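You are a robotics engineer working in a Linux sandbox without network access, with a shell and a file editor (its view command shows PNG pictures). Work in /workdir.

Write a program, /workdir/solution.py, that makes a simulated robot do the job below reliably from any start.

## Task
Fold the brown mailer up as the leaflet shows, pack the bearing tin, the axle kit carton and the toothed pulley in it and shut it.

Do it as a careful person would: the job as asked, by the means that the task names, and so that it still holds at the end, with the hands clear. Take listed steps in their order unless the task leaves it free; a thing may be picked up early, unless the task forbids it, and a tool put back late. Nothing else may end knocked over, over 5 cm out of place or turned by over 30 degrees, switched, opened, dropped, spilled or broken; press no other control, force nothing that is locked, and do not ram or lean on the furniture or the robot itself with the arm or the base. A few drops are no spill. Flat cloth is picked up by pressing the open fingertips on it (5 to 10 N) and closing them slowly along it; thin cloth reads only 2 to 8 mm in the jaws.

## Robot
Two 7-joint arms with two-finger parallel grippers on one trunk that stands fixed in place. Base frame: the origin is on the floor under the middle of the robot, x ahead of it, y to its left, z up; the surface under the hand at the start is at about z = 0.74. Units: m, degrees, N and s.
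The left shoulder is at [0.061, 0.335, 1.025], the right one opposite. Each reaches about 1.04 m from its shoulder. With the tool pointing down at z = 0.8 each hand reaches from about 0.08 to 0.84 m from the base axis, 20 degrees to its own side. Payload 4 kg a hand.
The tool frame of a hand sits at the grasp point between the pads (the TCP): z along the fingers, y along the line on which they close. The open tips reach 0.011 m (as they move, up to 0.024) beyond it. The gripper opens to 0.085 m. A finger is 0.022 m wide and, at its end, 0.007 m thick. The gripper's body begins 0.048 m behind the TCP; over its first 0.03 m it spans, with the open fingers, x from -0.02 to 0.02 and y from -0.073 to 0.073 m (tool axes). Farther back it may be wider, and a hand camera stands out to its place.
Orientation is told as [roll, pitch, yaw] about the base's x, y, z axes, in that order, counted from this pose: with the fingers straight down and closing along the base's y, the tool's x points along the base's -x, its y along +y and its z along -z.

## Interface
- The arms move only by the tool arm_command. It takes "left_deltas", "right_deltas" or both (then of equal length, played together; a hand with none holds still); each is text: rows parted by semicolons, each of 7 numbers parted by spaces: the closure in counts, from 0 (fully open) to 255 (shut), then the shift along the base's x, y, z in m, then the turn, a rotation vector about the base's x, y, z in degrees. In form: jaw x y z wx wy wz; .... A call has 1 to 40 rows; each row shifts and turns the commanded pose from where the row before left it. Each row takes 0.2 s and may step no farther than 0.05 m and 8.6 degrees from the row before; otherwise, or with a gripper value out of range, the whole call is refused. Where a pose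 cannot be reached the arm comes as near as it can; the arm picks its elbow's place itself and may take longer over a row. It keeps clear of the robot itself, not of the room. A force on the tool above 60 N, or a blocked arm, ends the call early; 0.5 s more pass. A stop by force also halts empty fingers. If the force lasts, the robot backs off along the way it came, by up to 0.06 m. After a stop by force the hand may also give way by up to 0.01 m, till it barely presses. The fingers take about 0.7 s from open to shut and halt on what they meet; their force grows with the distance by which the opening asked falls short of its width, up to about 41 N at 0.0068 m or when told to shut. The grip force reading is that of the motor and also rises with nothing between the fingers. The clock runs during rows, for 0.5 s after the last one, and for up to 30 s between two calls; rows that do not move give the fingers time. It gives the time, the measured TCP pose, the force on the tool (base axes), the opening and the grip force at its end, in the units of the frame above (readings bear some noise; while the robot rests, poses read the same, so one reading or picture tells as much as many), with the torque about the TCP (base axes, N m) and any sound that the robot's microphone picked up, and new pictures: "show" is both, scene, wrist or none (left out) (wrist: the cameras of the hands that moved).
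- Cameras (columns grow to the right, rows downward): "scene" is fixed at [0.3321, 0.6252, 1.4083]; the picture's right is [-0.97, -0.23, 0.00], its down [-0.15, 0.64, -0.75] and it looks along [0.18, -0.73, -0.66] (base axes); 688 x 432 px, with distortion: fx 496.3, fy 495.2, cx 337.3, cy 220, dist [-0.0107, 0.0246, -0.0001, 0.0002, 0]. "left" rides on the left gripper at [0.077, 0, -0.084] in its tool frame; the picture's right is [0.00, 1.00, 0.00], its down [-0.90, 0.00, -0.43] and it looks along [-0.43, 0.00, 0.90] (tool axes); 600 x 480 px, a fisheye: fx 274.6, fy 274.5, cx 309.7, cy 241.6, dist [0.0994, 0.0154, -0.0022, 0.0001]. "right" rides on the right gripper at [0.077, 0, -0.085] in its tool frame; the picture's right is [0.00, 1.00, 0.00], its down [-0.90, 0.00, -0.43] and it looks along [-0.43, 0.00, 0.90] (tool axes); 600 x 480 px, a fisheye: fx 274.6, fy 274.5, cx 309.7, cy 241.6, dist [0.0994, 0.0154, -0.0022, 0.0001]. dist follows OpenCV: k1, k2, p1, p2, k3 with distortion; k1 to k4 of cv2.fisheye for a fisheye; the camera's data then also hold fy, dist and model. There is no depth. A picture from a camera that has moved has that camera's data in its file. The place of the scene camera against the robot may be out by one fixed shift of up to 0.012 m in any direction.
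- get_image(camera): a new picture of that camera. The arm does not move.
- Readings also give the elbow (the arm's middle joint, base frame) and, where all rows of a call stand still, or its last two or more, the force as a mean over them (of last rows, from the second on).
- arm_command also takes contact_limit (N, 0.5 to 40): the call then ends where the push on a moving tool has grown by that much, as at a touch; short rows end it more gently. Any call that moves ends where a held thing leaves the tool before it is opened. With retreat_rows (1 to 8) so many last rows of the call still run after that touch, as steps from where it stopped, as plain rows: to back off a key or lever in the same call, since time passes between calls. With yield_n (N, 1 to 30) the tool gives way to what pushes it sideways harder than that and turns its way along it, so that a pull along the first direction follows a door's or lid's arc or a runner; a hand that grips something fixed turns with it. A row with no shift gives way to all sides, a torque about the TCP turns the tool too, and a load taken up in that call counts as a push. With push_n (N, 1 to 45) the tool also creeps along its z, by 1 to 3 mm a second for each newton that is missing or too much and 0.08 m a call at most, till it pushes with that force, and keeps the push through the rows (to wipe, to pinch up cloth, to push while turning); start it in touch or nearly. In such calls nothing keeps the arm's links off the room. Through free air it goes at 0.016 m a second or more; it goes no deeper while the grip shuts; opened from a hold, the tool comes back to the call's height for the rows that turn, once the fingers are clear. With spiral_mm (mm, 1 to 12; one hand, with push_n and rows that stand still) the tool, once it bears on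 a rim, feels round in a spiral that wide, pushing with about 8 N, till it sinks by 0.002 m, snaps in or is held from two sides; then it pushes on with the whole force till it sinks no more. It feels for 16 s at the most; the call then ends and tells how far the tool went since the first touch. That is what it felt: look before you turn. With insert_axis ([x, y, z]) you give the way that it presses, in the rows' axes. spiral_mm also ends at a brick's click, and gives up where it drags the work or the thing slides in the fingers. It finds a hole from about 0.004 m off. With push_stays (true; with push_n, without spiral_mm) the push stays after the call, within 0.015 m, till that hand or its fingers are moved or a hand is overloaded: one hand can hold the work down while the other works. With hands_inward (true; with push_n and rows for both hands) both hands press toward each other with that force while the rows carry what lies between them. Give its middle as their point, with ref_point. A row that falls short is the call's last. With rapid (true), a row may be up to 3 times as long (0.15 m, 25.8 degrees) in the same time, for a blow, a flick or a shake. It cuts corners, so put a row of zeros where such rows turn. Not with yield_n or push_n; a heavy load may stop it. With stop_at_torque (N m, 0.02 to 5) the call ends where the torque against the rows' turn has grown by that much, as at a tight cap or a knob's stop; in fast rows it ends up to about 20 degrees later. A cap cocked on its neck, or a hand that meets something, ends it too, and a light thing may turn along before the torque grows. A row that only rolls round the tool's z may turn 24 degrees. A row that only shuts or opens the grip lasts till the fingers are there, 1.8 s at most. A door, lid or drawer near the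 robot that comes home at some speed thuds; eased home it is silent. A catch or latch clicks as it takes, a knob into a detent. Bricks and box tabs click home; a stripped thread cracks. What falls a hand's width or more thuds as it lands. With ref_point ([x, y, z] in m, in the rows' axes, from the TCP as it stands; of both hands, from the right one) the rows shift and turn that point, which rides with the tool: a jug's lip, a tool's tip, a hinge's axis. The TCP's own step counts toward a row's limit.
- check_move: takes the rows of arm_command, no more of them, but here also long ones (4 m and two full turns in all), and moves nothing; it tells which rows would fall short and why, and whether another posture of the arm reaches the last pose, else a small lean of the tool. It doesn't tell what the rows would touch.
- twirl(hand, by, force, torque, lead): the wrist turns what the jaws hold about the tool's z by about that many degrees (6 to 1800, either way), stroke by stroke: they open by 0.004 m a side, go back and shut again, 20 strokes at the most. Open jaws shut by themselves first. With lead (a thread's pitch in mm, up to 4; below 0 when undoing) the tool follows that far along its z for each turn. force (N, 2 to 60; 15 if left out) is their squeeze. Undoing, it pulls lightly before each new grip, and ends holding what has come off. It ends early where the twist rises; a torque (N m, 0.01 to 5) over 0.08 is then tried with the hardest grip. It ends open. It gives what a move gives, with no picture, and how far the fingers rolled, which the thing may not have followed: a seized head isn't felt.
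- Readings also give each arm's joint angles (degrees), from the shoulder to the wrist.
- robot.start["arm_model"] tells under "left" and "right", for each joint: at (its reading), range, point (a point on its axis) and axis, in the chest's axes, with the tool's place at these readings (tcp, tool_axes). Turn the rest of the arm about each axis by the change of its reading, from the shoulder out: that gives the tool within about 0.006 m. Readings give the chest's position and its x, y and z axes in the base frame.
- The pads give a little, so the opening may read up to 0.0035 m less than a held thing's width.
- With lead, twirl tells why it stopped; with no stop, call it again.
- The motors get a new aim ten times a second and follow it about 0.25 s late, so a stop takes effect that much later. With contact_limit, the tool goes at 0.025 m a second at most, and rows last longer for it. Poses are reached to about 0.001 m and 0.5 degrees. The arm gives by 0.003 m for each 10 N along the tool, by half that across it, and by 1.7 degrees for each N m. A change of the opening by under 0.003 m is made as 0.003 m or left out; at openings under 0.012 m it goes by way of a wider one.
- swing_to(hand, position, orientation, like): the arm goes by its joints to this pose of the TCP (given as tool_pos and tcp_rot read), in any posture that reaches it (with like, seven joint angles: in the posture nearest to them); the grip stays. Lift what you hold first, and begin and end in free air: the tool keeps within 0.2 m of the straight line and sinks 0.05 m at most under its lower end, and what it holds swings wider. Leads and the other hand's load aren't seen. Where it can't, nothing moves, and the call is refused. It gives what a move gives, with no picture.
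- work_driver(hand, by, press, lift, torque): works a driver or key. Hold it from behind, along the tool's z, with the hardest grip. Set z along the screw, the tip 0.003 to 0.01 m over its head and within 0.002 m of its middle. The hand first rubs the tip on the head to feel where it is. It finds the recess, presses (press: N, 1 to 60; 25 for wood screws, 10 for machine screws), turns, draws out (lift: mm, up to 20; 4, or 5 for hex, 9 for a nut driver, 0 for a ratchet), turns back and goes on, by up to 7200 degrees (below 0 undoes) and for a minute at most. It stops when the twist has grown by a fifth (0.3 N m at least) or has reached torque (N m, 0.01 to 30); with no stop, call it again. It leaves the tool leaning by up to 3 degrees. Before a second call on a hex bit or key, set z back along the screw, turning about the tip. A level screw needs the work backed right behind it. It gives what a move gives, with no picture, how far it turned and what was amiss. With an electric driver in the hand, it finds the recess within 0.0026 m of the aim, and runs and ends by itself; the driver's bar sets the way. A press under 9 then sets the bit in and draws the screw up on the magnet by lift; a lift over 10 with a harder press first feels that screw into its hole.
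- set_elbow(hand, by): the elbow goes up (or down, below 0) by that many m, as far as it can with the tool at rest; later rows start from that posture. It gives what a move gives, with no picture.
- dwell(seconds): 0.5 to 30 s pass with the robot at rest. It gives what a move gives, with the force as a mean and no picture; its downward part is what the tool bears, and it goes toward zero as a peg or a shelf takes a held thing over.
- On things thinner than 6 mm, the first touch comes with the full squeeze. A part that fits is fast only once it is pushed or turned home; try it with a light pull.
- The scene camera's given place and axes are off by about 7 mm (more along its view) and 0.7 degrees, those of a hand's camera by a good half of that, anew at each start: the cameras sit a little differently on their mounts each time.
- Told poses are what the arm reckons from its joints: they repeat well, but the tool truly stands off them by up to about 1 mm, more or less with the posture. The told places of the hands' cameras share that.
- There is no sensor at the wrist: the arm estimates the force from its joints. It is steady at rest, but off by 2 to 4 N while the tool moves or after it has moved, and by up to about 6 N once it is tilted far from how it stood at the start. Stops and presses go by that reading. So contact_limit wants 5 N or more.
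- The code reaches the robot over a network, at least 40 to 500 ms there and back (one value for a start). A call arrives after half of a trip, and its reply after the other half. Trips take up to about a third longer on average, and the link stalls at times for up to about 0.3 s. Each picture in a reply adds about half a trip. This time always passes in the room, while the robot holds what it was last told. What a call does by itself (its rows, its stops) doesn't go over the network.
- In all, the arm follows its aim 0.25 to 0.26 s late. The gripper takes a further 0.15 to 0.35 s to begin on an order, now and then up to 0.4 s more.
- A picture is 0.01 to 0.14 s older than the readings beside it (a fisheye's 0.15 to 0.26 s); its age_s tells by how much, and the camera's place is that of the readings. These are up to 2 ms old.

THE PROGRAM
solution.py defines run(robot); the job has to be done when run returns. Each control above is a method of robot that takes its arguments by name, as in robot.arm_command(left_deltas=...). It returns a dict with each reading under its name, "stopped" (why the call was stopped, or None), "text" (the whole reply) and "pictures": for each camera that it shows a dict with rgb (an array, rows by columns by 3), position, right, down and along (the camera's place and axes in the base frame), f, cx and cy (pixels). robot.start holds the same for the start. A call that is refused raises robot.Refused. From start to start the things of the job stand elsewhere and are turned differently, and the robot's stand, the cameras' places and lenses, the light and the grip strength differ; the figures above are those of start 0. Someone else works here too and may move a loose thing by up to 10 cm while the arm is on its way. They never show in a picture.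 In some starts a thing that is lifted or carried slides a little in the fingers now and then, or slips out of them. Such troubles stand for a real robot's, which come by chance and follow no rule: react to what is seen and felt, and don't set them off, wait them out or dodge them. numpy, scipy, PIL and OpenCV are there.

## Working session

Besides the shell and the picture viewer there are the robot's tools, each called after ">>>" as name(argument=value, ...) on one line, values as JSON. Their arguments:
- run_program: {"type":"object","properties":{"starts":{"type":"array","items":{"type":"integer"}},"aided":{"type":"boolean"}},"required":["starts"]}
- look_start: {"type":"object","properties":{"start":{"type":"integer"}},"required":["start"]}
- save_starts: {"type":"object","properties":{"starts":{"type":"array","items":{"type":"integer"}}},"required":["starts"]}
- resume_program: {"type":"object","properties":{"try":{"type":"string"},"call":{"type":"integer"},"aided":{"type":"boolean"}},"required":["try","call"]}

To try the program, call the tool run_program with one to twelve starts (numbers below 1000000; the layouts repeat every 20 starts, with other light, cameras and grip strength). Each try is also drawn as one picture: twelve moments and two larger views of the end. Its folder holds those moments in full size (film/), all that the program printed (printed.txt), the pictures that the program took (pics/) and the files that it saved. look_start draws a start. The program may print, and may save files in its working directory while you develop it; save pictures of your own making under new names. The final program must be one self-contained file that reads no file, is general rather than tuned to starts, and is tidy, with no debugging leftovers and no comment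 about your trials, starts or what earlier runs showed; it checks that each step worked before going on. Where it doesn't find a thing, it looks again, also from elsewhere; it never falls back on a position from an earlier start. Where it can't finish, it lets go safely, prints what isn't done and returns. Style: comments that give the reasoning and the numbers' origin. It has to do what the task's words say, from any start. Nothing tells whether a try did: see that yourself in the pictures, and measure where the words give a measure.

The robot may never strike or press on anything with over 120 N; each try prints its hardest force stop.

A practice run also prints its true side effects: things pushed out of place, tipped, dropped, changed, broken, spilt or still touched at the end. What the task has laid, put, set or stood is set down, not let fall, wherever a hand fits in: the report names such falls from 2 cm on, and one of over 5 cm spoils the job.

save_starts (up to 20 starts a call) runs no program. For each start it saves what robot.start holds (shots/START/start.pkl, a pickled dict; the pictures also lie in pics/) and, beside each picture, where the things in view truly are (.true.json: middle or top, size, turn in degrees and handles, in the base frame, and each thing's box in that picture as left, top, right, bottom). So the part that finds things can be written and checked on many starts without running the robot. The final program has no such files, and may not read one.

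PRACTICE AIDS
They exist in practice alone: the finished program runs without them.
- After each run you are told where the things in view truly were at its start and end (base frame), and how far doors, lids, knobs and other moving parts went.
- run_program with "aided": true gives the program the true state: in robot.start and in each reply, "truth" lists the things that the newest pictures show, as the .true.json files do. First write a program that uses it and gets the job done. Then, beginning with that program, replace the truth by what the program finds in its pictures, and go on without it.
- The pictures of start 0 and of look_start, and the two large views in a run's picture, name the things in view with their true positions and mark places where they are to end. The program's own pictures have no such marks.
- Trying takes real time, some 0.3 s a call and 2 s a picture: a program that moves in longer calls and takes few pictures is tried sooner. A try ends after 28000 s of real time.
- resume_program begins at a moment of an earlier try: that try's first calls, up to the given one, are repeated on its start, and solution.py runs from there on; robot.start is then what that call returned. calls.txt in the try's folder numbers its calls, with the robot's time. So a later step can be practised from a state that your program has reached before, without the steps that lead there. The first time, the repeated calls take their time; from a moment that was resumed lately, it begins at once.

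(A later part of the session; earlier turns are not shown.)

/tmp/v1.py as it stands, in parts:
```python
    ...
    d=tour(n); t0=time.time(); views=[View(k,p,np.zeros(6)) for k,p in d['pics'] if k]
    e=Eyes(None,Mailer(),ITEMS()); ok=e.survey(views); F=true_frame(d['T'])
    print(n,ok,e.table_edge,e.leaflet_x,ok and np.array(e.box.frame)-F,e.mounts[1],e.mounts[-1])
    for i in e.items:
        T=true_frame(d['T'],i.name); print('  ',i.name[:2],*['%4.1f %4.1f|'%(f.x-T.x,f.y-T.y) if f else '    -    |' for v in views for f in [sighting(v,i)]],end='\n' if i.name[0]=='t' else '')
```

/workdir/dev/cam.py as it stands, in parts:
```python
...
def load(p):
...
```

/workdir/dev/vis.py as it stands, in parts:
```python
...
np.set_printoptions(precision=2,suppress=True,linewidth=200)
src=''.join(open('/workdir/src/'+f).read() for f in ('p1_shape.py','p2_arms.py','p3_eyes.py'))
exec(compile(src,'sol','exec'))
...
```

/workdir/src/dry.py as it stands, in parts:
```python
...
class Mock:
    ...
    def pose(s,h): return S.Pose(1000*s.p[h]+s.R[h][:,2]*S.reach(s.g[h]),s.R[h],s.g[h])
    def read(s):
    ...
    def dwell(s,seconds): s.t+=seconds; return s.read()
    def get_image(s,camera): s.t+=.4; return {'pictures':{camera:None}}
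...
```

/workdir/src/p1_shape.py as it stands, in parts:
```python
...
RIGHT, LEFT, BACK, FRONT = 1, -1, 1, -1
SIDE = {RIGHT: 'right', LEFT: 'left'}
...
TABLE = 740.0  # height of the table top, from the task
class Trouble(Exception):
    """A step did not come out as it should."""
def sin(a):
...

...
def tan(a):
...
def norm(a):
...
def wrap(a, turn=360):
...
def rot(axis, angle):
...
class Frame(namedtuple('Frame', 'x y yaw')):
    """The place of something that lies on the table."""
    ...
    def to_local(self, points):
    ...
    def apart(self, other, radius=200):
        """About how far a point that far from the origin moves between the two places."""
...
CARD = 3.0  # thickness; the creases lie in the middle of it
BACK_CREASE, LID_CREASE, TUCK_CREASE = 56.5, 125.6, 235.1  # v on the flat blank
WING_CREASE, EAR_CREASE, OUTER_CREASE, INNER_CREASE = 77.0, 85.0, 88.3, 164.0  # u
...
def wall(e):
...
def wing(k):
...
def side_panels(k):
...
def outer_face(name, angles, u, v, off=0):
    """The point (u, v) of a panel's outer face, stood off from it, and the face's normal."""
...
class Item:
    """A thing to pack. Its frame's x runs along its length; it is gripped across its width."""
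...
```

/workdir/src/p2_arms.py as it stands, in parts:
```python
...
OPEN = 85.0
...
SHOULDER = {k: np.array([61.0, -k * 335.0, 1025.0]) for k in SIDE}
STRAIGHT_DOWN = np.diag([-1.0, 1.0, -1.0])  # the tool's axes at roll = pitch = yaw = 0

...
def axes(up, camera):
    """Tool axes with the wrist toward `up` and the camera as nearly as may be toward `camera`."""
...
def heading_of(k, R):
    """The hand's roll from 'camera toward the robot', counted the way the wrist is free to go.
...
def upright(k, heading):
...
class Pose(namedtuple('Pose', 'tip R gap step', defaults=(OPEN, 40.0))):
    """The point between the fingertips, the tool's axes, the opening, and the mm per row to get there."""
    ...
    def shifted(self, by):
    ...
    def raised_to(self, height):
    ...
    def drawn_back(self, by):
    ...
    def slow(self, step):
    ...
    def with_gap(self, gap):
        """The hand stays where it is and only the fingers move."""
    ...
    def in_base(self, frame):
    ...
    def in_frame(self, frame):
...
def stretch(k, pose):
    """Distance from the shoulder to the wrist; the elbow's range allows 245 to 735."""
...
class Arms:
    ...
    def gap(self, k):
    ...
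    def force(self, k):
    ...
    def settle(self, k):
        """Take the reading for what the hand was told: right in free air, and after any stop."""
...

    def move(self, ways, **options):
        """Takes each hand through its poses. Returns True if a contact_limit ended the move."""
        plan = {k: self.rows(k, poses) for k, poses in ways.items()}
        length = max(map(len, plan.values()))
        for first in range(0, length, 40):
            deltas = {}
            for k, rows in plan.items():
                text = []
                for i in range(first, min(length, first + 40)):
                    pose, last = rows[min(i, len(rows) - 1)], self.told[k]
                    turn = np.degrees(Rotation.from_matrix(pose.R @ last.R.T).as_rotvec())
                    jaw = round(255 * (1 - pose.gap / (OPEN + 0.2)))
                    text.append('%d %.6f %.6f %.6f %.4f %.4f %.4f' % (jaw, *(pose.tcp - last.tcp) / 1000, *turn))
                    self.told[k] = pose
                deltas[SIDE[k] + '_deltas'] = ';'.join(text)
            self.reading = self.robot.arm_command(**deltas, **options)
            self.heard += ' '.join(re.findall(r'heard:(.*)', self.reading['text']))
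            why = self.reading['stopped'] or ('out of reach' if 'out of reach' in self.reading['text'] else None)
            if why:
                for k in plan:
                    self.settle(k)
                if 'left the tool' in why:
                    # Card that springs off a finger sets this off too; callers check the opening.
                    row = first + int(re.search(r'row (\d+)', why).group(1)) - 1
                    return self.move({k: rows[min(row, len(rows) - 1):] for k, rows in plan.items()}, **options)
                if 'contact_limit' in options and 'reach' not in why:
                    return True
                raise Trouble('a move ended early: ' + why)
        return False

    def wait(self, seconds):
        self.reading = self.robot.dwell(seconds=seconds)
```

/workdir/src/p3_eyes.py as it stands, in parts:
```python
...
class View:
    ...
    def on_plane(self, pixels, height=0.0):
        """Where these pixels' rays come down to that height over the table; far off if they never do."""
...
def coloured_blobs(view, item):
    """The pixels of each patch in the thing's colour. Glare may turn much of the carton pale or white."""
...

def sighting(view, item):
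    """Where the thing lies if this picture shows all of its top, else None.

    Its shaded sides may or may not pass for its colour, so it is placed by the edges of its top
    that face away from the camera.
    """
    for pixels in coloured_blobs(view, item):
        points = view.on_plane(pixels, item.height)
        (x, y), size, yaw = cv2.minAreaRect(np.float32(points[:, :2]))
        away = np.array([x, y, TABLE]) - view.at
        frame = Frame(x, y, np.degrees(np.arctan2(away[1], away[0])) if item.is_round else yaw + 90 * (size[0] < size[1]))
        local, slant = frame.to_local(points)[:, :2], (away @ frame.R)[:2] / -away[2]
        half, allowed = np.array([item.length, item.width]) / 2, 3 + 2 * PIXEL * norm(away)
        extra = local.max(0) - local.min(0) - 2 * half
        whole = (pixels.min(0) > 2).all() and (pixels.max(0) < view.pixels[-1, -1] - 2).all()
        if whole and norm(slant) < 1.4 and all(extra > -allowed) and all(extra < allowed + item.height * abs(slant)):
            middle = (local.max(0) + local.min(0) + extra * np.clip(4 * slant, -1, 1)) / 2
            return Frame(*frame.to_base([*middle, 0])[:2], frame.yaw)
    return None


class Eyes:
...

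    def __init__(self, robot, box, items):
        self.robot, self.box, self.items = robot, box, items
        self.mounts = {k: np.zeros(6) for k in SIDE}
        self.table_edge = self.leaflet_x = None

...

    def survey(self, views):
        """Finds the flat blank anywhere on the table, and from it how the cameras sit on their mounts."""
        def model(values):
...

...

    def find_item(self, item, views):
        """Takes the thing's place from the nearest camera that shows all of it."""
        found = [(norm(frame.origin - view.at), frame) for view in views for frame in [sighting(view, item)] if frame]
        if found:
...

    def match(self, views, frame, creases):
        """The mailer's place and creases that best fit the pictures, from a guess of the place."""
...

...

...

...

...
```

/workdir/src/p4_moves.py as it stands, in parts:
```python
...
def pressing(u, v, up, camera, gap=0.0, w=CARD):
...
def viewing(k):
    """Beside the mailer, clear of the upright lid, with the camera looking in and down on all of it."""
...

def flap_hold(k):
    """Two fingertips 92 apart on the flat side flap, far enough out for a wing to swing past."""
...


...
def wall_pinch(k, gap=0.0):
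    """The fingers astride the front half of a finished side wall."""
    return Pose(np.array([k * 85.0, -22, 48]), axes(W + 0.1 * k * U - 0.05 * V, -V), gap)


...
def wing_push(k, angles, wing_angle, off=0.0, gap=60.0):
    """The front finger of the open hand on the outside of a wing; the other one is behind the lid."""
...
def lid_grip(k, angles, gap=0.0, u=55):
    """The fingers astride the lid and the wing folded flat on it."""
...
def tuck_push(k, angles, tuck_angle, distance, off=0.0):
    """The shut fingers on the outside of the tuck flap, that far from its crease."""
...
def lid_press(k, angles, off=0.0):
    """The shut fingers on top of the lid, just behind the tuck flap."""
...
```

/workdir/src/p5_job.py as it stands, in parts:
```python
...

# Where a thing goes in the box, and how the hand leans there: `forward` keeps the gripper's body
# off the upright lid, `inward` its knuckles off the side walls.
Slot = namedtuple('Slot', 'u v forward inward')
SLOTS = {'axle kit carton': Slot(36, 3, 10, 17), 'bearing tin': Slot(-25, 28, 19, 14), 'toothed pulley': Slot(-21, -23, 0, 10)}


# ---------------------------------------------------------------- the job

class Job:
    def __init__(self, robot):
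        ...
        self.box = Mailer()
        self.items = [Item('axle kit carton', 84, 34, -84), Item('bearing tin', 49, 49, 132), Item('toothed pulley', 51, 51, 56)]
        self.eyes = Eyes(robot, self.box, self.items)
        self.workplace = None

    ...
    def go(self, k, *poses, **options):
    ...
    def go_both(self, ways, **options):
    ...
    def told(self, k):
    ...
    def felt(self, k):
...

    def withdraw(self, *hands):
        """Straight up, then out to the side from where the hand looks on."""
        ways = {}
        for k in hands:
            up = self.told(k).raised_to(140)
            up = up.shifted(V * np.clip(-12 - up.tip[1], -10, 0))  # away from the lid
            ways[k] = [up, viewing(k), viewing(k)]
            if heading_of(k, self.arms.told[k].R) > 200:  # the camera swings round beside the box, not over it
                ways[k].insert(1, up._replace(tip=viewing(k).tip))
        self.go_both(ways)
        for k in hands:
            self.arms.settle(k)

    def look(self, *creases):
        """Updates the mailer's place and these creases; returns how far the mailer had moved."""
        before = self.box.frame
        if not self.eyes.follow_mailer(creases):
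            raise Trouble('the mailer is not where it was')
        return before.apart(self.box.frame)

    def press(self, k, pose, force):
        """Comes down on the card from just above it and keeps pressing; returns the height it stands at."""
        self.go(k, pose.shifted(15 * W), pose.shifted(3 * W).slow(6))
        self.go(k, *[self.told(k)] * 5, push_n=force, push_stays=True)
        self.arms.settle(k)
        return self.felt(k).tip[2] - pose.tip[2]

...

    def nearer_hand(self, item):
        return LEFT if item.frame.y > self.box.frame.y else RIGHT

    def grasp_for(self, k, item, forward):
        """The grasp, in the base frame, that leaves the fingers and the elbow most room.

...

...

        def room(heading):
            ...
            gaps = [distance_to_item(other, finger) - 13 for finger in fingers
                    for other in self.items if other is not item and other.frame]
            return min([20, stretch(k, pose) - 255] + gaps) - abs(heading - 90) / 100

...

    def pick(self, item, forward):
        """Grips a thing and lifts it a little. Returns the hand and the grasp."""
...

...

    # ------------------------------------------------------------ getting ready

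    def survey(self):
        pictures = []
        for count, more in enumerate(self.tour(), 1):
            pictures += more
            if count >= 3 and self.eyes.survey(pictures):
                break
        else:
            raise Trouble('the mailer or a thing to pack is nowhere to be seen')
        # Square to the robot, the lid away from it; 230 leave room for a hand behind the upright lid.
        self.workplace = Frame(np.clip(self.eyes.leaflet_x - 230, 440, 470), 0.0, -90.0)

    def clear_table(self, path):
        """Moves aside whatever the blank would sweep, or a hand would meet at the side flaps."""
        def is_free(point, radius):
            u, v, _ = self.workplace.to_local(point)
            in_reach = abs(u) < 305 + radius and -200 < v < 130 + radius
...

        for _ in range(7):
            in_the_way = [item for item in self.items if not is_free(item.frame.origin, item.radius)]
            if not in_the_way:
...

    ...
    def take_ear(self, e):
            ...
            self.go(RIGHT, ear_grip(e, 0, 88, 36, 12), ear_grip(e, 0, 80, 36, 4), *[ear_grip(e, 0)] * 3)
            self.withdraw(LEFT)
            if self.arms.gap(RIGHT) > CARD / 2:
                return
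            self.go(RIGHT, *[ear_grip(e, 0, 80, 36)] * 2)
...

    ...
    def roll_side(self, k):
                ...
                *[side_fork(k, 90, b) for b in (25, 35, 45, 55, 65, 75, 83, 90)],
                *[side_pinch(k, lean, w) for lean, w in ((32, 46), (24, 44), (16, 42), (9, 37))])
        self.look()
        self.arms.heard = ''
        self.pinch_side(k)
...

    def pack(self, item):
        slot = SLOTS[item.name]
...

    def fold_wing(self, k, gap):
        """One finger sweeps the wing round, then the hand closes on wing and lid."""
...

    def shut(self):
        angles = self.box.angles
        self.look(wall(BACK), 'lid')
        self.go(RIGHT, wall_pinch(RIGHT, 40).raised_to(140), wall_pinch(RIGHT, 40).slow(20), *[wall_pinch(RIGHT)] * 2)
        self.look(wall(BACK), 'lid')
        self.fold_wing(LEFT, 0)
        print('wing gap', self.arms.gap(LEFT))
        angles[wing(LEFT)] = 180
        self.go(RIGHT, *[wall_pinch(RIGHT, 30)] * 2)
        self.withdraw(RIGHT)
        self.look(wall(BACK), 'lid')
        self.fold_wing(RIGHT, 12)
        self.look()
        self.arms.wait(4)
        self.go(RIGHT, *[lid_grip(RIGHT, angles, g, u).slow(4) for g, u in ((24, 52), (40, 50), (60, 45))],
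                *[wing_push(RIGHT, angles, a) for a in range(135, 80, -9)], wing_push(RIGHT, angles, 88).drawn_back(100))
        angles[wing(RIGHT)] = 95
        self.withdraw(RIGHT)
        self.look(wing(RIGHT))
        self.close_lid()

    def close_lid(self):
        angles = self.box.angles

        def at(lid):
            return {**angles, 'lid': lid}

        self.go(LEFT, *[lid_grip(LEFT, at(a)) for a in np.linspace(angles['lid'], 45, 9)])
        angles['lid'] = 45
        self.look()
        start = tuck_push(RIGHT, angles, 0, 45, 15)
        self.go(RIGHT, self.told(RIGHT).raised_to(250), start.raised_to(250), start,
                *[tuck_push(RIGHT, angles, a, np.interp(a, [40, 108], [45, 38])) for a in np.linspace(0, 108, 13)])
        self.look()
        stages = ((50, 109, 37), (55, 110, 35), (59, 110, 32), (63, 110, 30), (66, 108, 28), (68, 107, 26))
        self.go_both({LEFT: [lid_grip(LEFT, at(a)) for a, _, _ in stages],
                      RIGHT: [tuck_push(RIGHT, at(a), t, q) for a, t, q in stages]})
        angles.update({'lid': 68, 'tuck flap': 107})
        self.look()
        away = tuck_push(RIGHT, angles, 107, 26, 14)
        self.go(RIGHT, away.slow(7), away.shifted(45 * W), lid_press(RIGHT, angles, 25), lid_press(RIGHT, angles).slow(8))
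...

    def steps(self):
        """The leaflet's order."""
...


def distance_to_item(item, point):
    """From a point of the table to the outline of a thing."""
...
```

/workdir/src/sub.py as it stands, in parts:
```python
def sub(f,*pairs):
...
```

View /tmp/a.png

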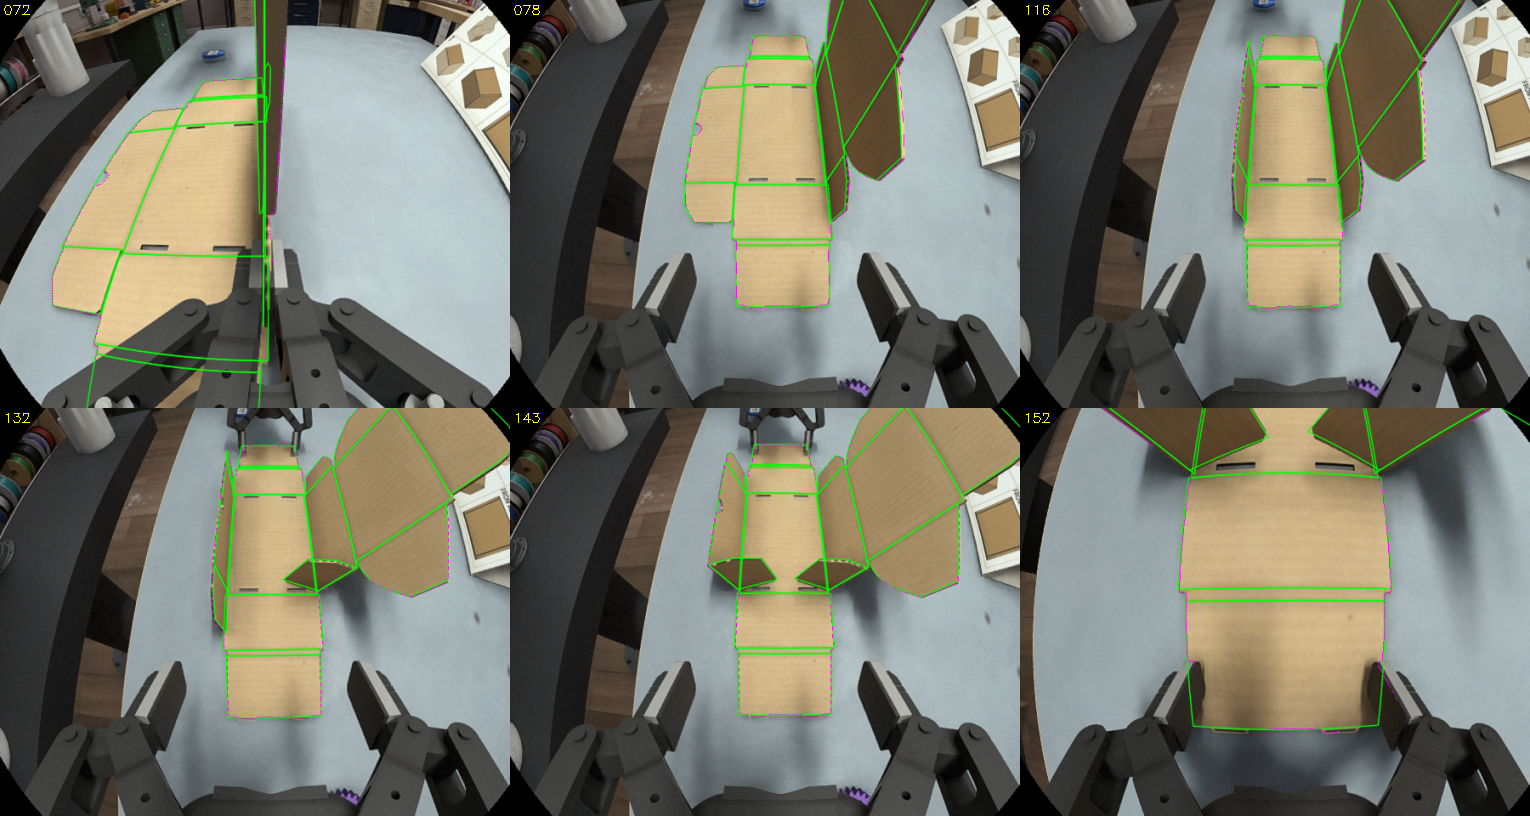

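```bash
cd /workdir
cd src; cp p5_job.py old_p5.py; python3 - <<'E'
from sub import sub
sub('p2_arms.py',
('''    def move(self, ways, **options):
        """Takes each hand through its poses. Returns True if a contact_limit ended the move."""''',
'''    def move(self, ways, carrying=False, **options):
        """Takes each hand through its poses. Returns True if a contact_limit or the loss of a load ended the move."""'''),
('''                if 'left the tool' in why:
''','''                if 'left the tool' in why:
                    if carrying:
                        return True
'''),
('''    def wait(self, seconds):''','''    def swing(self, k, pose):
        """Goes there by the joints, into the posture that all later moves are laid out for."""
        turn = Rotation.from_matrix(pose.R @ STRAIGHT_DOWN).as_euler('xyz', degrees=True)
        self.reading = self.robot.swing_to(hand=SIDE[k], position=(pose.tcp / 1000).tolist(), orientation=turn.tolist(), like=POSTURE)
        self.settle(k)

    def wait(self, seconds):'''),
('''STRAIGHT_DOWN = ''','''POSTURE = [-51, 53, -62, 109, 0, 41, 91]  # either arm beside the mailer, its elbow out and no joint near a stop
STRAIGHT_DOWN = '''))
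sub('p4_moves.py',
("axes(W + 0.1 * k * U - 0.05 * V, -V), gap)","axes(W - 0.05 * V, -V), gap)"),
('''def flap_hold(k):''','''def overlooking(k):
    """The camera over the open box, so that no wall hides its floor."""
    return viewing(k)._replace(tip=np.array([k * 10.0, -38, 165]))


def flap_hold(k):'''))
sub('p3_eyes.py',
('''def sighting(view, item):
    """Where the thing lies if this picture shows all of its top, else None.
''','''def sighting(view, item, floor):
    """Where the thing lies if this picture shows all of its top, else None.
'''),
("view.on_plane(pixels, item.height)\n        (x, y)","view.on_plane(pixels, floor + item.height)\n        (x, y)"),
("def find_item(self, item, views):","def find_item(self, item, views, floor=0.0):"),
("[sighting(view, item)]","[sighting(view, item, floor)]"),
('''    def match(self, views, frame, creases):''','''    def spot_item(self, item, views, floor=0.0):
        """The middle of the largest patch in the thing's colour: rough, but it does for a thing partly hidden."""
        patches = [(len(pixels), view.on_plane(pixels, floor + item.height).mean(0).tolist())
                   for view in views for pixels in coloured_blobs(view, item)]
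        patches = [(size, spot) for size, spot in patches if self.table_edge < spot[0] < self.leaflet_x and abs(spot[1]) < 620]
        return np.array(max(patches)[1]) if patches else None

    def match(self, views, frame, creases):'''))
s=open('p5_job.py').read()
def cut(a,b,new):
    global s
    i,j=s.index(a),s.index(b); assert i<j,(a,b); s=s[:i]+new+s[j:]
cut("SLOTS = {","\n\n# ---------------------------------------------------------------- the job",
"SLOTS = {'bearing tin': Slot(-26, 31, 20, 14), 'axle kit carton': Slot(37, 6, 10, 17), 'toothed pulley': Slot(-20, -18, 0, 10)}\n")
cut("        self.items = [","        self.eyes =","        self.items = [Item('bearing tin', 49, 49, 132), Item('axle kit carton', 84, 34, -84), Item('toothed pulley', 51, 51, 56)]\n")
s=s.replace("Eyes(robot, self.box, self.items)","Eyes(robot, self.box)")
cut("    def withdraw(","    def press(",'''    def withdraw(self, *hands):
        """Straight up, then out to the side from where the hand looks on."""
        frame = self.box.frame if self.box.angles[wall(BACK)] > 30 else self.workplace
        ways = {}
        for k in hands:
            up = self.arms.told[k].in_frame(frame).raised_to(140)
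            up = up.shifted(V * np.clip(-12 - up.tip[1], -10, 0))  # away from the lid
            way = [up, viewing(k), viewing(k)]
            if heading_of(k, self.arms.told[k].R) > 200:  # the camera swings round beside the box, not over it
                way.insert(1, up._replace(tip=viewing(k).tip))
            ways[k] = [pose.in_base(frame) for pose in way]
        self.arms.move(ways)
        for k in hands:
            self.arms.settle(k)

    def look(self, *creases, hands=SIDE):
        """Updates the mailer's place, these creases and the loose things; returns how far the mailer had moved."""
        before, views = self.box.frame, self.eyes.pictures(hands)
        if not self.eyes.follow_mailer(views, creases):
            raise Trouble('the mailer does not look as it should')
        for item in self.loose_items():
            self.eyes.find_item(item, views)
        return before.apart(self.box.frame)

''')
cut("    def nearer_hand(","    def nearer_hand(self, item):\n        return" if 0 else "    def grasp_for(",'''    def loose_items(self):
        return [item for item in self.items if not item.packed]

    def nearer_hand(self, item):
        return LEFT if item.frame.y > self.box.frame.y else RIGHT

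''')
s=s.replace("for other in self.items if other is not item and other.frame]","for other in self.loose_items() if other is not item]")
cut("    def pick(","    # ------------------------------------------------------------ getting ready",'''    def still_there(self, item, k):
        """From close above, sees whether the thing lies within 12 mm of where it was, and notes just where."""
        before, views = item.frame, self.eyes.pictures([k])
        if self.eyes.find_item(item, views):
            turn = 0 if item.is_round else wrap(item.frame.yaw - before.yaw, 180)
            item.frame = item.frame._replace(yaw=before.yaw + turn)
            return item.frame.apart(before, 40) < 12
        spot = self.eyes.spot_item(item, views)
        if spot is not None and distance_to_item(item, spot) < 0:  # glare hides a part of it
            return True
        self.search(item)
        return False

    def pick(self, item, forward):
        """Grips a thing and lifts it a little. Returns the hand and the grasp."""
        for _ in range(5):
            k = self.nearer_hand(item)
            if self.box.angles[wall(BACK)] > 30:
                self.pull_clear(k, item)
            grasp, before = self.grasp_for(k, item, forward), item.frame
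            ready = grasp._replace(gap=min(OPEN, item.width + 18))
            high = max(self.arms.told[k].tip[2], TABLE + 120)
            self.arms.move({k: [self.arms.told[k].raised_to(high), ready.raised_to(high), *[ready.shifted(45 * W)] * 2]})
            self.arms.settle(k)
            if self.still_there(item, k):
                grasp, ready = (pose.in_frame(before).in_base(item.frame) for pose in (grasp, ready))
                self.arms.move({k: [ready.shifted(20 * W)]})
                if not self.arms.move({k: [ready.slow(5)]}, contact_limit=10):
                    shut = grasp.with_gap(item.width - 12)
                    self.arms.move({k: [shut] * 3})
                    if self.holds(k, item):
                        return k, grasp
                self.arms.move({k: [self.arms.told[k].with_gap(ready.gap), ready.shifted(60 * W)]})
            if self.nearer_hand(item) != k:
                self.withdraw(k)
        raise Trouble('the %s could not be picked up' % item.name)

    def holds(self, k, item):
        return item.width - 7 < self.arms.gap(k) < item.width + 4

    def drag(self, k, start, goal):
        """Presses the shut fingertips on a thing's top and slides it; they grip better than what it lies on."""
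        self.go(k, self.told(k).raised_to(140), start.drawn_back(110).raised_to(140), start.drawn_back(110), start.drawn_back(22).slow(20))
        self.go(k, *[self.told(k)] * 3, push_n=5)
        self.arms.settle(k)
        self.go(k, self.told(k).shifted(goal - start.tip).slow(6), push_n=5)
        self.arms.settle(k)
        self.go(k, self.told(k).drawn_back(110).slow(20))
        self.withdraw(k)

    def pull_clear(self, k, item):
        """Draws a thing out sideways if it lies so near the box that the hand would meet a wall or a wing."""
        u, v, _ = self.box.frame.to_local(item.frame.origin)
        if abs(u) < 165 and self.box.angles[side_panels(k)[0]] > 45:
            start = pressing(u, v, W + 0.6 * k * U - (0.25 * V if v < BACK_CREASE else -0.25 * V), -V, w=item.height)
            self.drag(k, start, start.tip + (k * 185 - u) * U)
            self.look()

    def search(self, item):
        """Looks for a thing in the box and over the whole table."""
        self.withdraw(*SIDE)
        if not self.eyes.find_item(item, self.eyes.pictures()):
            found = any(self.eyes.find_item(item, views) for views in self.tour())
            self.withdraw(*SIDE)
            if not found:
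                raise Trouble('the %s is nowhere to be seen' % item.name)

    def tour(self):
        """Yields pictures of the table from one pair of places after another, with the wrists turned between."""
        for x, y, z, heading, lean in TOUR:
            poses = {k: Pose(np.array([x, -k * y, TABLE + z]), rot(U, k * lean) @ upright(k, heading)) for k in SIDE}
            self.arms.move({k: [self.arms.told[k].raised_to(TABLE + 200), pose, pose] for k, pose in poses.items()})
            yield self.eyes.pictures()

    def park(self, item, is_free):
        """Sets a thing down at the nearest spot that the folding leaves alone."""
        others = [other for other in self.items if other is not item]
        spots = [np.array([x, y, TABLE]) for x in range(360, 601, 20) for y in range(-560, 561, 20)
                 if self.eyes.table_edge + 70 < x < self.eyes.leaflet_x - 110 and y * item.frame.y > 0]
        spots.sort(key=lambda spot: norm(spot - item.frame.origin))
        spot = next((spot for spot in spots if is_free(spot, item.radius + 10)
                     and all(distance_to_item(other, spot) > item.radius + 35 for other in others)), None)
        if spot is None:
            raise Trouble('there is no room for the ' + item.name)
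        k, grasp = self.pick(item, 0 if stretch(self.nearer_hand(item), Pose(item.frame.origin, STRAIGHT_DOWN)) > 275 else 12)
        shut = self.arms.told[k]
        there = shut.shifted(spot - item.frame.origin)
        self.arms.move({k: [shut.shifted(24 * W).slow(12), there.shifted(24 * W).slow(25), there.shifted(0.5 * W).slow(6)]}, carrying=True)
        shift = self.arms.told[k].tip - shut.tip
        item.frame = item.frame._replace(x=item.frame.x + shift[0], y=item.frame.y + shift[1])
        loose = self.arms.told[k].with_gap(min(OPEN, item.width + 14))
        self.arms.move({k: [loose, loose, loose.shifted(90 * W), loose.shifted(90 * W)]})
        self.still_there(item, k)

''')
cut("    def survey(","        # Square to the robot",'''    def survey(self):
        first = Frame(460, 0, -90)
        # The hand that starts nearer the middle goes first, to make room for the other.
        for k in sorted(SIDE, key=lambda k: -k * self.arms.told[k].tip[1]):
            self.arms.swing(k, viewing(k).shifted(30 * k * U + 50 * W).in_base(first))
        views = []
        for more in self.tour():
            views = views[-4:] + more  # three turns of each wrist tell how its camera sits
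            if len(views) == 6 and self.eyes.survey(views):
                break
        else:
            raise Trouble('the mailer is nowhere to be seen')
''')
s=s.replace('''440, 470), 0.0, -90.0)
''','''440, 470), 0.0, -90.0)
        for item in self.items:
            if not self.eyes.find_item(item, views):
                self.search(item)
        self.withdraw(*SIDE)
''')
s=s.replace("# Where a thing goes in the box,","# x, distance from the middle, height, heading and inward lean of the hands as they look over the table.\nTOUR = ((460, 230, 200, 90, 40), (500, 200, 260, 178, 0), (450, 270, 280, 10, 0), (480, 370, 250, 90, 30),\n        (560, 230, 260, 90, 30), (400, 340, 280, 140, 0))\n\n# Where a thing goes in the box,")
s=s.replace("in_the_way = [item for item in self.items if not is_free(item.frame.origin, item.radius)]","in_the_way = [item for item in self.items if not is_free(item.frame.origin, item.radius - slack)]").replace("def clear_table(self, path):","def clear_table(self, path, slack=0):")
s=s.replace('''        self.withdraw(LEFT)
        self.look(wall(e))
        grip =''','''        self.withdraw(LEFT)
        self.look(hands=[LEFT])
        grip =''')
s=s.replace('''(9, 37))])
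        self.look()
''','''(9, 37))])
''')
cut("    def pack(","    def fold_wing(",'''    def put_in(self, item):
        """Carries a thing low to the side of the box, lifts it over the wall and sets it down in its slot."""
        slot = SLOTS[item.name]
        k, grasp = self.pick(item, slot.forward)
        shut = self.arms.told[k]
        R = rot(V, -np.sign(slot.u) * slot.inward) @ axes(W - V * tan(slot.forward), -V)
        # The thing is tilted with the hand; its lower edge is to end 1 mm over the floor.
        centre = np.array([slot.u, slot.v, CARD + 1 + item.width / 2 * sin(slot.inward) + item.height / 2])
        there = Pose(centre + R @ shut.R.T @ (shut.tip - item.frame.origin - W * item.height / 2), R, shut.gap)
        # It comes down clear of its neighbour and of the wall, and is slid the last 7 mm.
        down = there.shifted(-7 * V + 1.5 * W)
        above = down.drawn_back(88)
        beside = above._replace(tip=np.array([k * 190, -25, 42]))
        lost = self.arms.move({k: [shut.shifted(28 * W).slow(14), beside.in_base(self.box.frame).slow(30)]}, carrying=True)
        if not lost and self.holds(k, item):
            self.look(hands=[-k])
            way = [beside.raised_to(above.tip[2]), above, down.drawn_back(25).slow(21), down.slow(8), there.slow(3)]
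            lost = self.go(k, *way, carrying=True)
        loose = self.told(k).with_gap(item.width + 6)
        self.go(k, loose, loose, loose.drawn_back(max(10, 115 - loose.tip[2])).slow(20))
        self.withdraw(k)

    def lies_inside(self, item):
        """Looks straight down into the box, and notes where the thing lies in it."""
        k = -int(np.sign(SLOTS[item.name].u))
        self.go(k, *[overlooking(k)] * 2)
        views = self.eyes.pictures([k])
        self.withdraw(k)
        spot = self.eyes.spot_item(item, views, CARD)
        if spot is None or any(abs(self.box.frame.to_local(spot)[:2]) > (EAR_CREASE, BACK_CREASE)):
            return False
        if not self.eyes.find_item(item, views, CARD):
            item.frame = item.frame._replace(x=spot[0], y=spot[1])
        return True

    def pack(self, item):
        slot = SLOTS[item.name]
        for _ in range(5):
            self.put_in(item)
            self.look()
            if self.lies_inside(item):
                break
            self.search(item)
        else:
            raise Trouble('the %s did not get into the box' % item.name)
        item.packed = True
        # A thing that slid in the fingers may lie in another's slot, or where a wing or the tuck flap comes down.
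        for _ in range(3):
            u, v, _ = self.box.frame.to_local(item.frame.origin)
            print(item.name, 'lies at %.1f %.1f' % (u, v))
            if np.hypot(u - slot.u, v - slot.v) < 9:
                return
            start = pressing(u, v, W - U * (u + slot.u) / 250 - V * (max(v, slot.v) + 15) / 130, -V, w=CARD + item.height)
            self.drag(LEFT if u > 0 else RIGHT, start, start.tip + (slot.u - u) * U + (slot.v - v) * V)
            self.look()
            self.lies_inside(item)

''')
cut("    def shut(","    def steps(",'''    def shut(self):
        angles = self.box.angles
        for _ in range(4):
            self.look('lid')
            self.go(RIGHT, *[wall_pinch(RIGHT, 40).raised_to(140)] * 2)
            if self.look(hands=[LEFT]) < 4:
                break
        self.go(RIGHT, wall_pinch(RIGHT, 40).slow(20), *[wall_pinch(RIGHT)] * 2)
        self.look('lid', hands=[LEFT])
        self.fold_wing(LEFT, 0)
        print('wing gap', self.arms.gap(LEFT))
        angles[wing(LEFT)] = 180
        self.go(RIGHT, *[wall_pinch(RIGHT, 30)] * 2)
        self.withdraw(RIGHT)
        self.eyes.peek()
        self.fold_wing(RIGHT, 12)
        self.arms.wait(6)
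        self.go(RIGHT, *[lid_grip(RIGHT, angles, g, u).slow(4) for g, u in ((24, 52), (40, 50), (60, 45))],
                *[wing_push(RIGHT, angles, a) for a in range(135, 80, -9)], wing_push(RIGHT, angles, 88).drawn_back(100))
        angles[wing(RIGHT)] = 95
        self.withdraw(RIGHT)
        self.eyes.peek()
        self.close_lid()

    def close_lid(self):
        angles = self.box.angles

        def at(lid):
            return {**angles, 'lid': lid}

        self.go(LEFT, *[lid_grip(LEFT, at(a)) for a in np.linspace(angles['lid'], 45, 9)])
        angles['lid'] = 45
        start = tuck_push(RIGHT, angles, 0, 45, 15)
        self.go(RIGHT, self.told(RIGHT).raised_to(250), start.raised_to(250), start,
                *[tuck_push(RIGHT, angles, a, np.interp(a, [40, 108], [45, 38])) for a in np.linspace(0, 108, 13)])
        stages = ((50, 109, 37), (55, 110, 35), (59, 110, 32), (63, 110, 30), (66, 108, 28), (68, 107, 26))
        self.go_both({LEFT: [lid_grip(LEFT, at(a)) for a, _, _ in stages],
                      RIGHT: [tuck_push(RIGHT, at(a), t, q) for a, t, q in stages]})
        angles.update({'lid': 68, 'tuck flap': 107})
        away = tuck_push(RIGHT, angles, 107, 26, 14)
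        self.go(RIGHT, away.slow(7), away.shifted(45 * W), lid_press(RIGHT, angles, 25), lid_press(RIGHT, angles).slow(8))
        self.eyes.peek()
        loose = lid_grip(LEFT, angles, 14).shifted(4 * outer_face('lid', angles, 0, 0)[1])
        self.go(LEFT, loose, loose, loose.drawn_back(70).slow(8))
        self.withdraw(LEFT)
        self.go(RIGHT, *[lid_press(RIGHT, at(a)) for a in np.linspace(68, 90, 8)])
        self.go(RIGHT, *[self.told(RIGHT)] * 5, push_n=10)
        self.arms.settle(RIGHT)
        print('lid', self.felt(RIGHT).tip, self.arms.force(RIGHT), self.arms.heard[-30:])
        angles.update({'lid': 90, 'tuck flap': 90, wing(LEFT): 95})
        self.withdraw(RIGHT)
        self.arms.wait(5)
        self.look('lid')

''')
open('p5_job.py','w').write(s)
sub('p3_eyes.py',('''    def __init__(self, robot, box, items):
        self.robot, self.box, self.items = robot, box, items''','''    def __init__(self, robot, box):
        self.robot, self.box = robot, box'''))
E
cat > main_dev.py <<'E'


# ---------------------------------------------------------------- DEV wrapper
import pickle, sys, traceback
np.set_printoptions(precision=1, suppress=True, linewidth=200)
def short(k): return ''.join(w[0] for w in k.split()).upper() if ' ' in k else k
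class Counted:
    def __init__(s, robot, n): s.r, s.n, s.start, s.Refused, s.T, s.seen = robot, n, robot.start, robot.Refused, {}, {}; s.upd(robot.start)
    def upd(s, r):
        seen = {t['name'].replace('brown mailer ', ''): t for t in r.get('truth', []) or []}; s.T.update(seen); s.seen.update(seen)
    def __getattr__(s, name):
        def call(**kw):
            r = getattr(s.r, name)(**kw); s.n += 1; s.upd(r); s.t = r.get('time_s', 0)
            if r.get('stopped') or 'out of reach' in r['text']: print('  #%d STOP %s' % (s.n, tag()), r.get('stopped') or r['text'][:400])
            return r
        return call
def tag():
    f = sys._getframe(2); t = []
    while f and f.f_code.co_name != 'run':
        if f.f_code.co_name not in ('look', 'follow_mailer', '<lambda>', '<genexpr>', 'move', 'go', 'go_both', 'call', 'log', 'peek', '<listcomp>'): t.append(f.f_code.co_name)
        f = f.f_back
    return '<'.join(t[:2])
def tf(t): return Frame(1000 * t['centre'][0], 1000 * t['centre'][1], t['yaw'])
RealEyes = Eyes
class Eyes(RealEyes):
    old = {}
    def pictures(s, hands=SIDE):
        s.robot.seen = {}; return RealEyes.pictures(s, hands)
    def log(s, what):
        S = s.robot.seen; A = s.box.angles; now = {k: (round(A[k]), round(S[k]['now']) if k in S else None) for k in A}
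        ch = {k: a for k, a in now.items() if abs(a[0] - s.old.get(k, (0, 0))[0]) > 2 or a[1] is not None and abs(a[1] - (s.old.get(k, (0, 0))[1] or 0)) > 2}
        s.old = {**s.old, **ch}; m = S.get('brown mailer')
        print('#%d %s %s' % (s.robot.n, tag(), what), '(%.0f %.0f %.0f)' % s.box.frame, 'err %.1f %.1f %.1f' % tuple(np.array(s.box.frame) - tf(m)) + (' TILT%d' % m['tilt'] if m['tilt'] else '') if m else '',
              ' '.join('%s=%d' % (short(k), a) + ('' if b is None else '/%d' % b) for k, (a, b) in ch.items()))
    def peek(s):
        if s.robot.T: s.pictures(); s.log('peek')
    def survey(s, views):
        ok = RealEyes.survey(s, views); print('survey', ok, s.table_edge, s.leaflet_x, np.array(s.fitness) * 100, *s.mounts.values())
        if ok: s.log('')
        return ok
    def follow_mailer(s, views, creases):
        b = dict(frame=tuple(s.box.frame), angles=dict(s.box.angles), creases=creases, hands=[v.hand for v in views], seen=s.robot.seen)
        ok = RealEyes.follow_mailer(s, views, creases); s.log('%s%.0f%%' % ('' if ok else 'LOST ', 100 * s.fitness)); LOOKS[s.robot.n] = b
        return ok
    def find_item(s, item, views, floor=0.0):
        before = item.frame; ok = RealEyes.find_item(s, item, views, floor); t = s.robot.seen.get(item.name)
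        if sys._getframe(1).f_code.co_name != 'look' or ok and norm(before.origin - item.frame.origin) > 12:
            print('#%d %s' % (s.robot.n, tag()), item.name[:4], '(%.0f %.0f %.0f)' % item.frame if ok else 'NOT FOUND', '' if not t else 'true (%.0f %.0f %.0f)' % tf(t) + (' z%.0f tilt%d' % (1000 * t['centre'][2], t['tilt'])) * bool(t['tilt'] or t['centre'][2] > .753))
        return ok
LOOKS = {}
def state(job):
    return dict(frame=job.box.frame and tuple(map(float, job.box.frame)), angles={k: float(a) for k, a in job.box.angles.items()}, mounts={k: m.tolist() for k, m in job.eyes.mounts.items()},
                bounds=[x and float(x) for x in (job.eyes.table_edge, job.eyes.leaflet_x)], items=[(i.frame and tuple(map(float, i.frame)), i.packed) for i in job.items],
                workplace=job.workplace and tuple(map(float, job.workplace)), call=job.eyes.robot.n)
def run(robot):
    if 'left_tool_pos' not in robot.start: robot.start.update(robot.dwell(seconds=0.5))
    job = Job(Counted(robot, STATE['call'] if STATE else 0)); states = {}
    if STATE:
        job.box.frame, job.workplace = Frame(*STATE['frame']), Frame(*STATE['workplace']); job.box.angles.update(STATE['angles'])
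        job.eyes.mounts = {k: np.array(m) for k, m in STATE['mounts'].items()}; job.eyes.table_edge, job.eyes.leaflet_x = STATE['bounds']
        for i, (f, p) in zip(job.items, STATE['items']): i.frame, i.packed = Frame(*f), p
    try:
        for i, (name, step) in enumerate(job.steps()):
            if FIRST <= i <= LAST:
                states[i] = state(job); print('==', i, name, 't=%.0f call=%d' % (job.arms.reading['time_s'], job.eyes.robot.n))
                job.attempt(step) if hasattr(job, 'attempt') else step()
        states[LAST + 1] = state(job); print('DONE t=%.0f' % job.arms.reading['time_s'])
    except Exception as t:
        print('TROUBLE', t, [job.arms.reading[h + '_joint angles'] for h in ('left', 'right')], traceback.format_exc()[-900:] if not isinstance(t, Trouble) else '')
        job.eyes.pictures(); robot.get_image(camera='scene')
    pickle.dump(dict(states=states, looks=LOOKS, last=state(job)), open('log.pkl', 'wb'))
E
cat > build.sh <<'E'
#!/bin/bash
# build.sh [first [last [RUNDIR]]] : dev build (real eyes + logging); RUNDIR gives the state to resume step FIRST from
cd /workdir/src; (cat p1_shape.py p2_arms.py p3_eyes.py p4_moves.py p5_job.py; echo "FIRST,LAST=${1:-0},${2:-99}"
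if [ -n "$3" ]; then python3 -c "
import pickle,sys; s=pickle.load(open('/workdir/runs/$3/log.pkl','rb'))['states'][$1]; print('STATE=',s); print('resume at call',s['call'],file=sys.stderr)"; else echo "STATE=None"; fi; cat main_dev.py) > ../solution.py; python3 -m pyflakes ../solution.py 2>/dev/null | grep -v redefinition; python3 -m py_compile ../solution.py
E
sed -i 's/Eyes(None,Mailer(),ITEMS())/Eyes(None,Mailer()); e.items=ITEMS()/; s/sighting(v,i)/sighting(v,i,0)/' /tmp/v1.py
./build.sh 0 3; cat ../dev/clear.py
```

```text
"""offline clearance checks: gripper (sampled) against panels, table and the other gripper"""
from geom import *
from functools import lru_cache
from scipy.spatial import cKDTree
def _prism(poly,x0,x1,step=4):
    pts=[]; poly=np.array(poly,float); xs=np.linspace(x0,x1,int((x1-x0)/step)+2)
    for a,b in zip(poly,np.roll(poly,-1,0)):
        for t in np.linspace(0,1,int(np.linalg.norm(b-a)/step)+2)[:-1]:
            q=a+(b-a)*t; pts+=[(x,q[0],q[1]) for x in xs]
    return np.array(pts)
@lru_cache(None)
def hand(gap):
    """points in tool axes from the tips' middle, by part"""
    c=gap/2; r=reach(gap); P={}
    ko=np.interp(gap,[0,43,85],[68,75,93])+r; yo=np.interp(gap,[0,43,85],[60,64,73])
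    def both(p): return np.vstack([p,p*[1,-1,1]])
    P['pad']=both(_prism([(c,0),(c+7,0),(c+7,37),(c,37)],-11,11,3))
    P['back']=both(_prism([(c+7,0.5),(c+12,8),(c+12,30),(c+7,30)],-9,9,3))
    P['foll']=both(_prism([(c+3,30),(c+12,30),(c+28,42),(c+28,49),(c+3,49)],-15,15))
    P['link']=both(np.vstack([_prism([(c+3,42),(c+14,42),(20,r+75),(6,r+75)],-19.5,19.5),_prism([(c+20,45),(c+30,43),(yo,ko),(yo-4,ko+12),(30,r+88)],-10,10)]))
    P['palm']=_prism([(-20,r+48),(20,r+48),(37,r+75),(-37,r+75)],-19.5,19.5)
    P['body']=np.array([(R*cd(a),R*sd(a),r+h) for h in range(75,330,8) for R in [38 if h<135 else 48] for a in range(0,360,12)])
    P['box']=_prism([(-22,r+75),(22,r+75),(22,r+115),(-22,r+115)],-58,-37,6)
    P['cam']=_prism([(-17,r+70),(17,r+70),(17,r+110),(-17,r+110)],60,97,5)
    P['mod']=_prism([(-55,r+130),(55,r+130),(55,r+165),(-55,r+165)],45,90,8)
    return {k:p*[1,1,-1] for k,p in P.items()}
def world(pose):
    tip,R,gap=pose[:3]; return {k:p@R.T+tip for k,p in hand(round(gap)).items()}
def polydist(q,poly):
    poly=np.array(poly,float); d=np.full(len(q),1e9); ins=np.zeros(len(q),bool)
    for a,b in zip(poly,np.roll(poly,-1,0)):
        t=np.clip((q-a)@(b-a)/((b-a)@(b-a)),0,1); d=np.minimum(d,np.linalg.norm(q-a-t[:,None]*(b-a),axis=1))
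        if a[1]!=b[1]: ins^=((a[1]>q[:,1])!=(b[1]>q[:,1]))&(q[:,0]<a[0]+(q[:,1]-a[1])*(b[0]-a[0])/(b[1]-a[1]))
    return np.where(ins,0,d)
def clearance(pose,ang,touch=(),other=None):
    """sorted (mm, part, thing); the pad's and back's distances to panels in touch are left out"""
    W=world(pose); out=[]
    names=list(W); allp=np.vstack([W[k] for k in names]); idx=np.concatenate([[i]*len(W[k]) for i,k in enumerate(names)])
    def add(d,thing):
        m=np.ones(len(d),bool) if thing not in touch else idx>1
        i=np.argmin(np.where(m,d,1e9)); out.append((round(float(d[i]),1),names[idx[i]],thing))
    add(allp[:,2],'table')
    for n,(_,_,_,poly) in PANELS.items():
        R,t=place(n,ang); q=(allp-t)@R
        add(np.hypot(polydist(q[:,:2],poly),q[:,2]-1.5)-1.5,n)
    if other is not None: add(cKDTree(np.vstack(list(world(other).values()))).query(allp)[0],'other')
    return sorted(out)
def wrist(pose,h,x0=450,y0=0):
    tip,R,gap=pose[:3]; w=tip-R[:,2]*(310+reach(gap))
    b=np.array([x0+w[1],y0-w[0],740+w[2]]); return round(np.linalg.norm(b-[61,335 if h=='left' else -335,1025])),b.round()
def show(tag,pose,ang,touch=(),other=None,h=None,lim=12):
    print(tag,[c for c in clearance(pose,ang,touch,other) if c[0]<lim][:4],wrist(pose,h) if h else '')
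```

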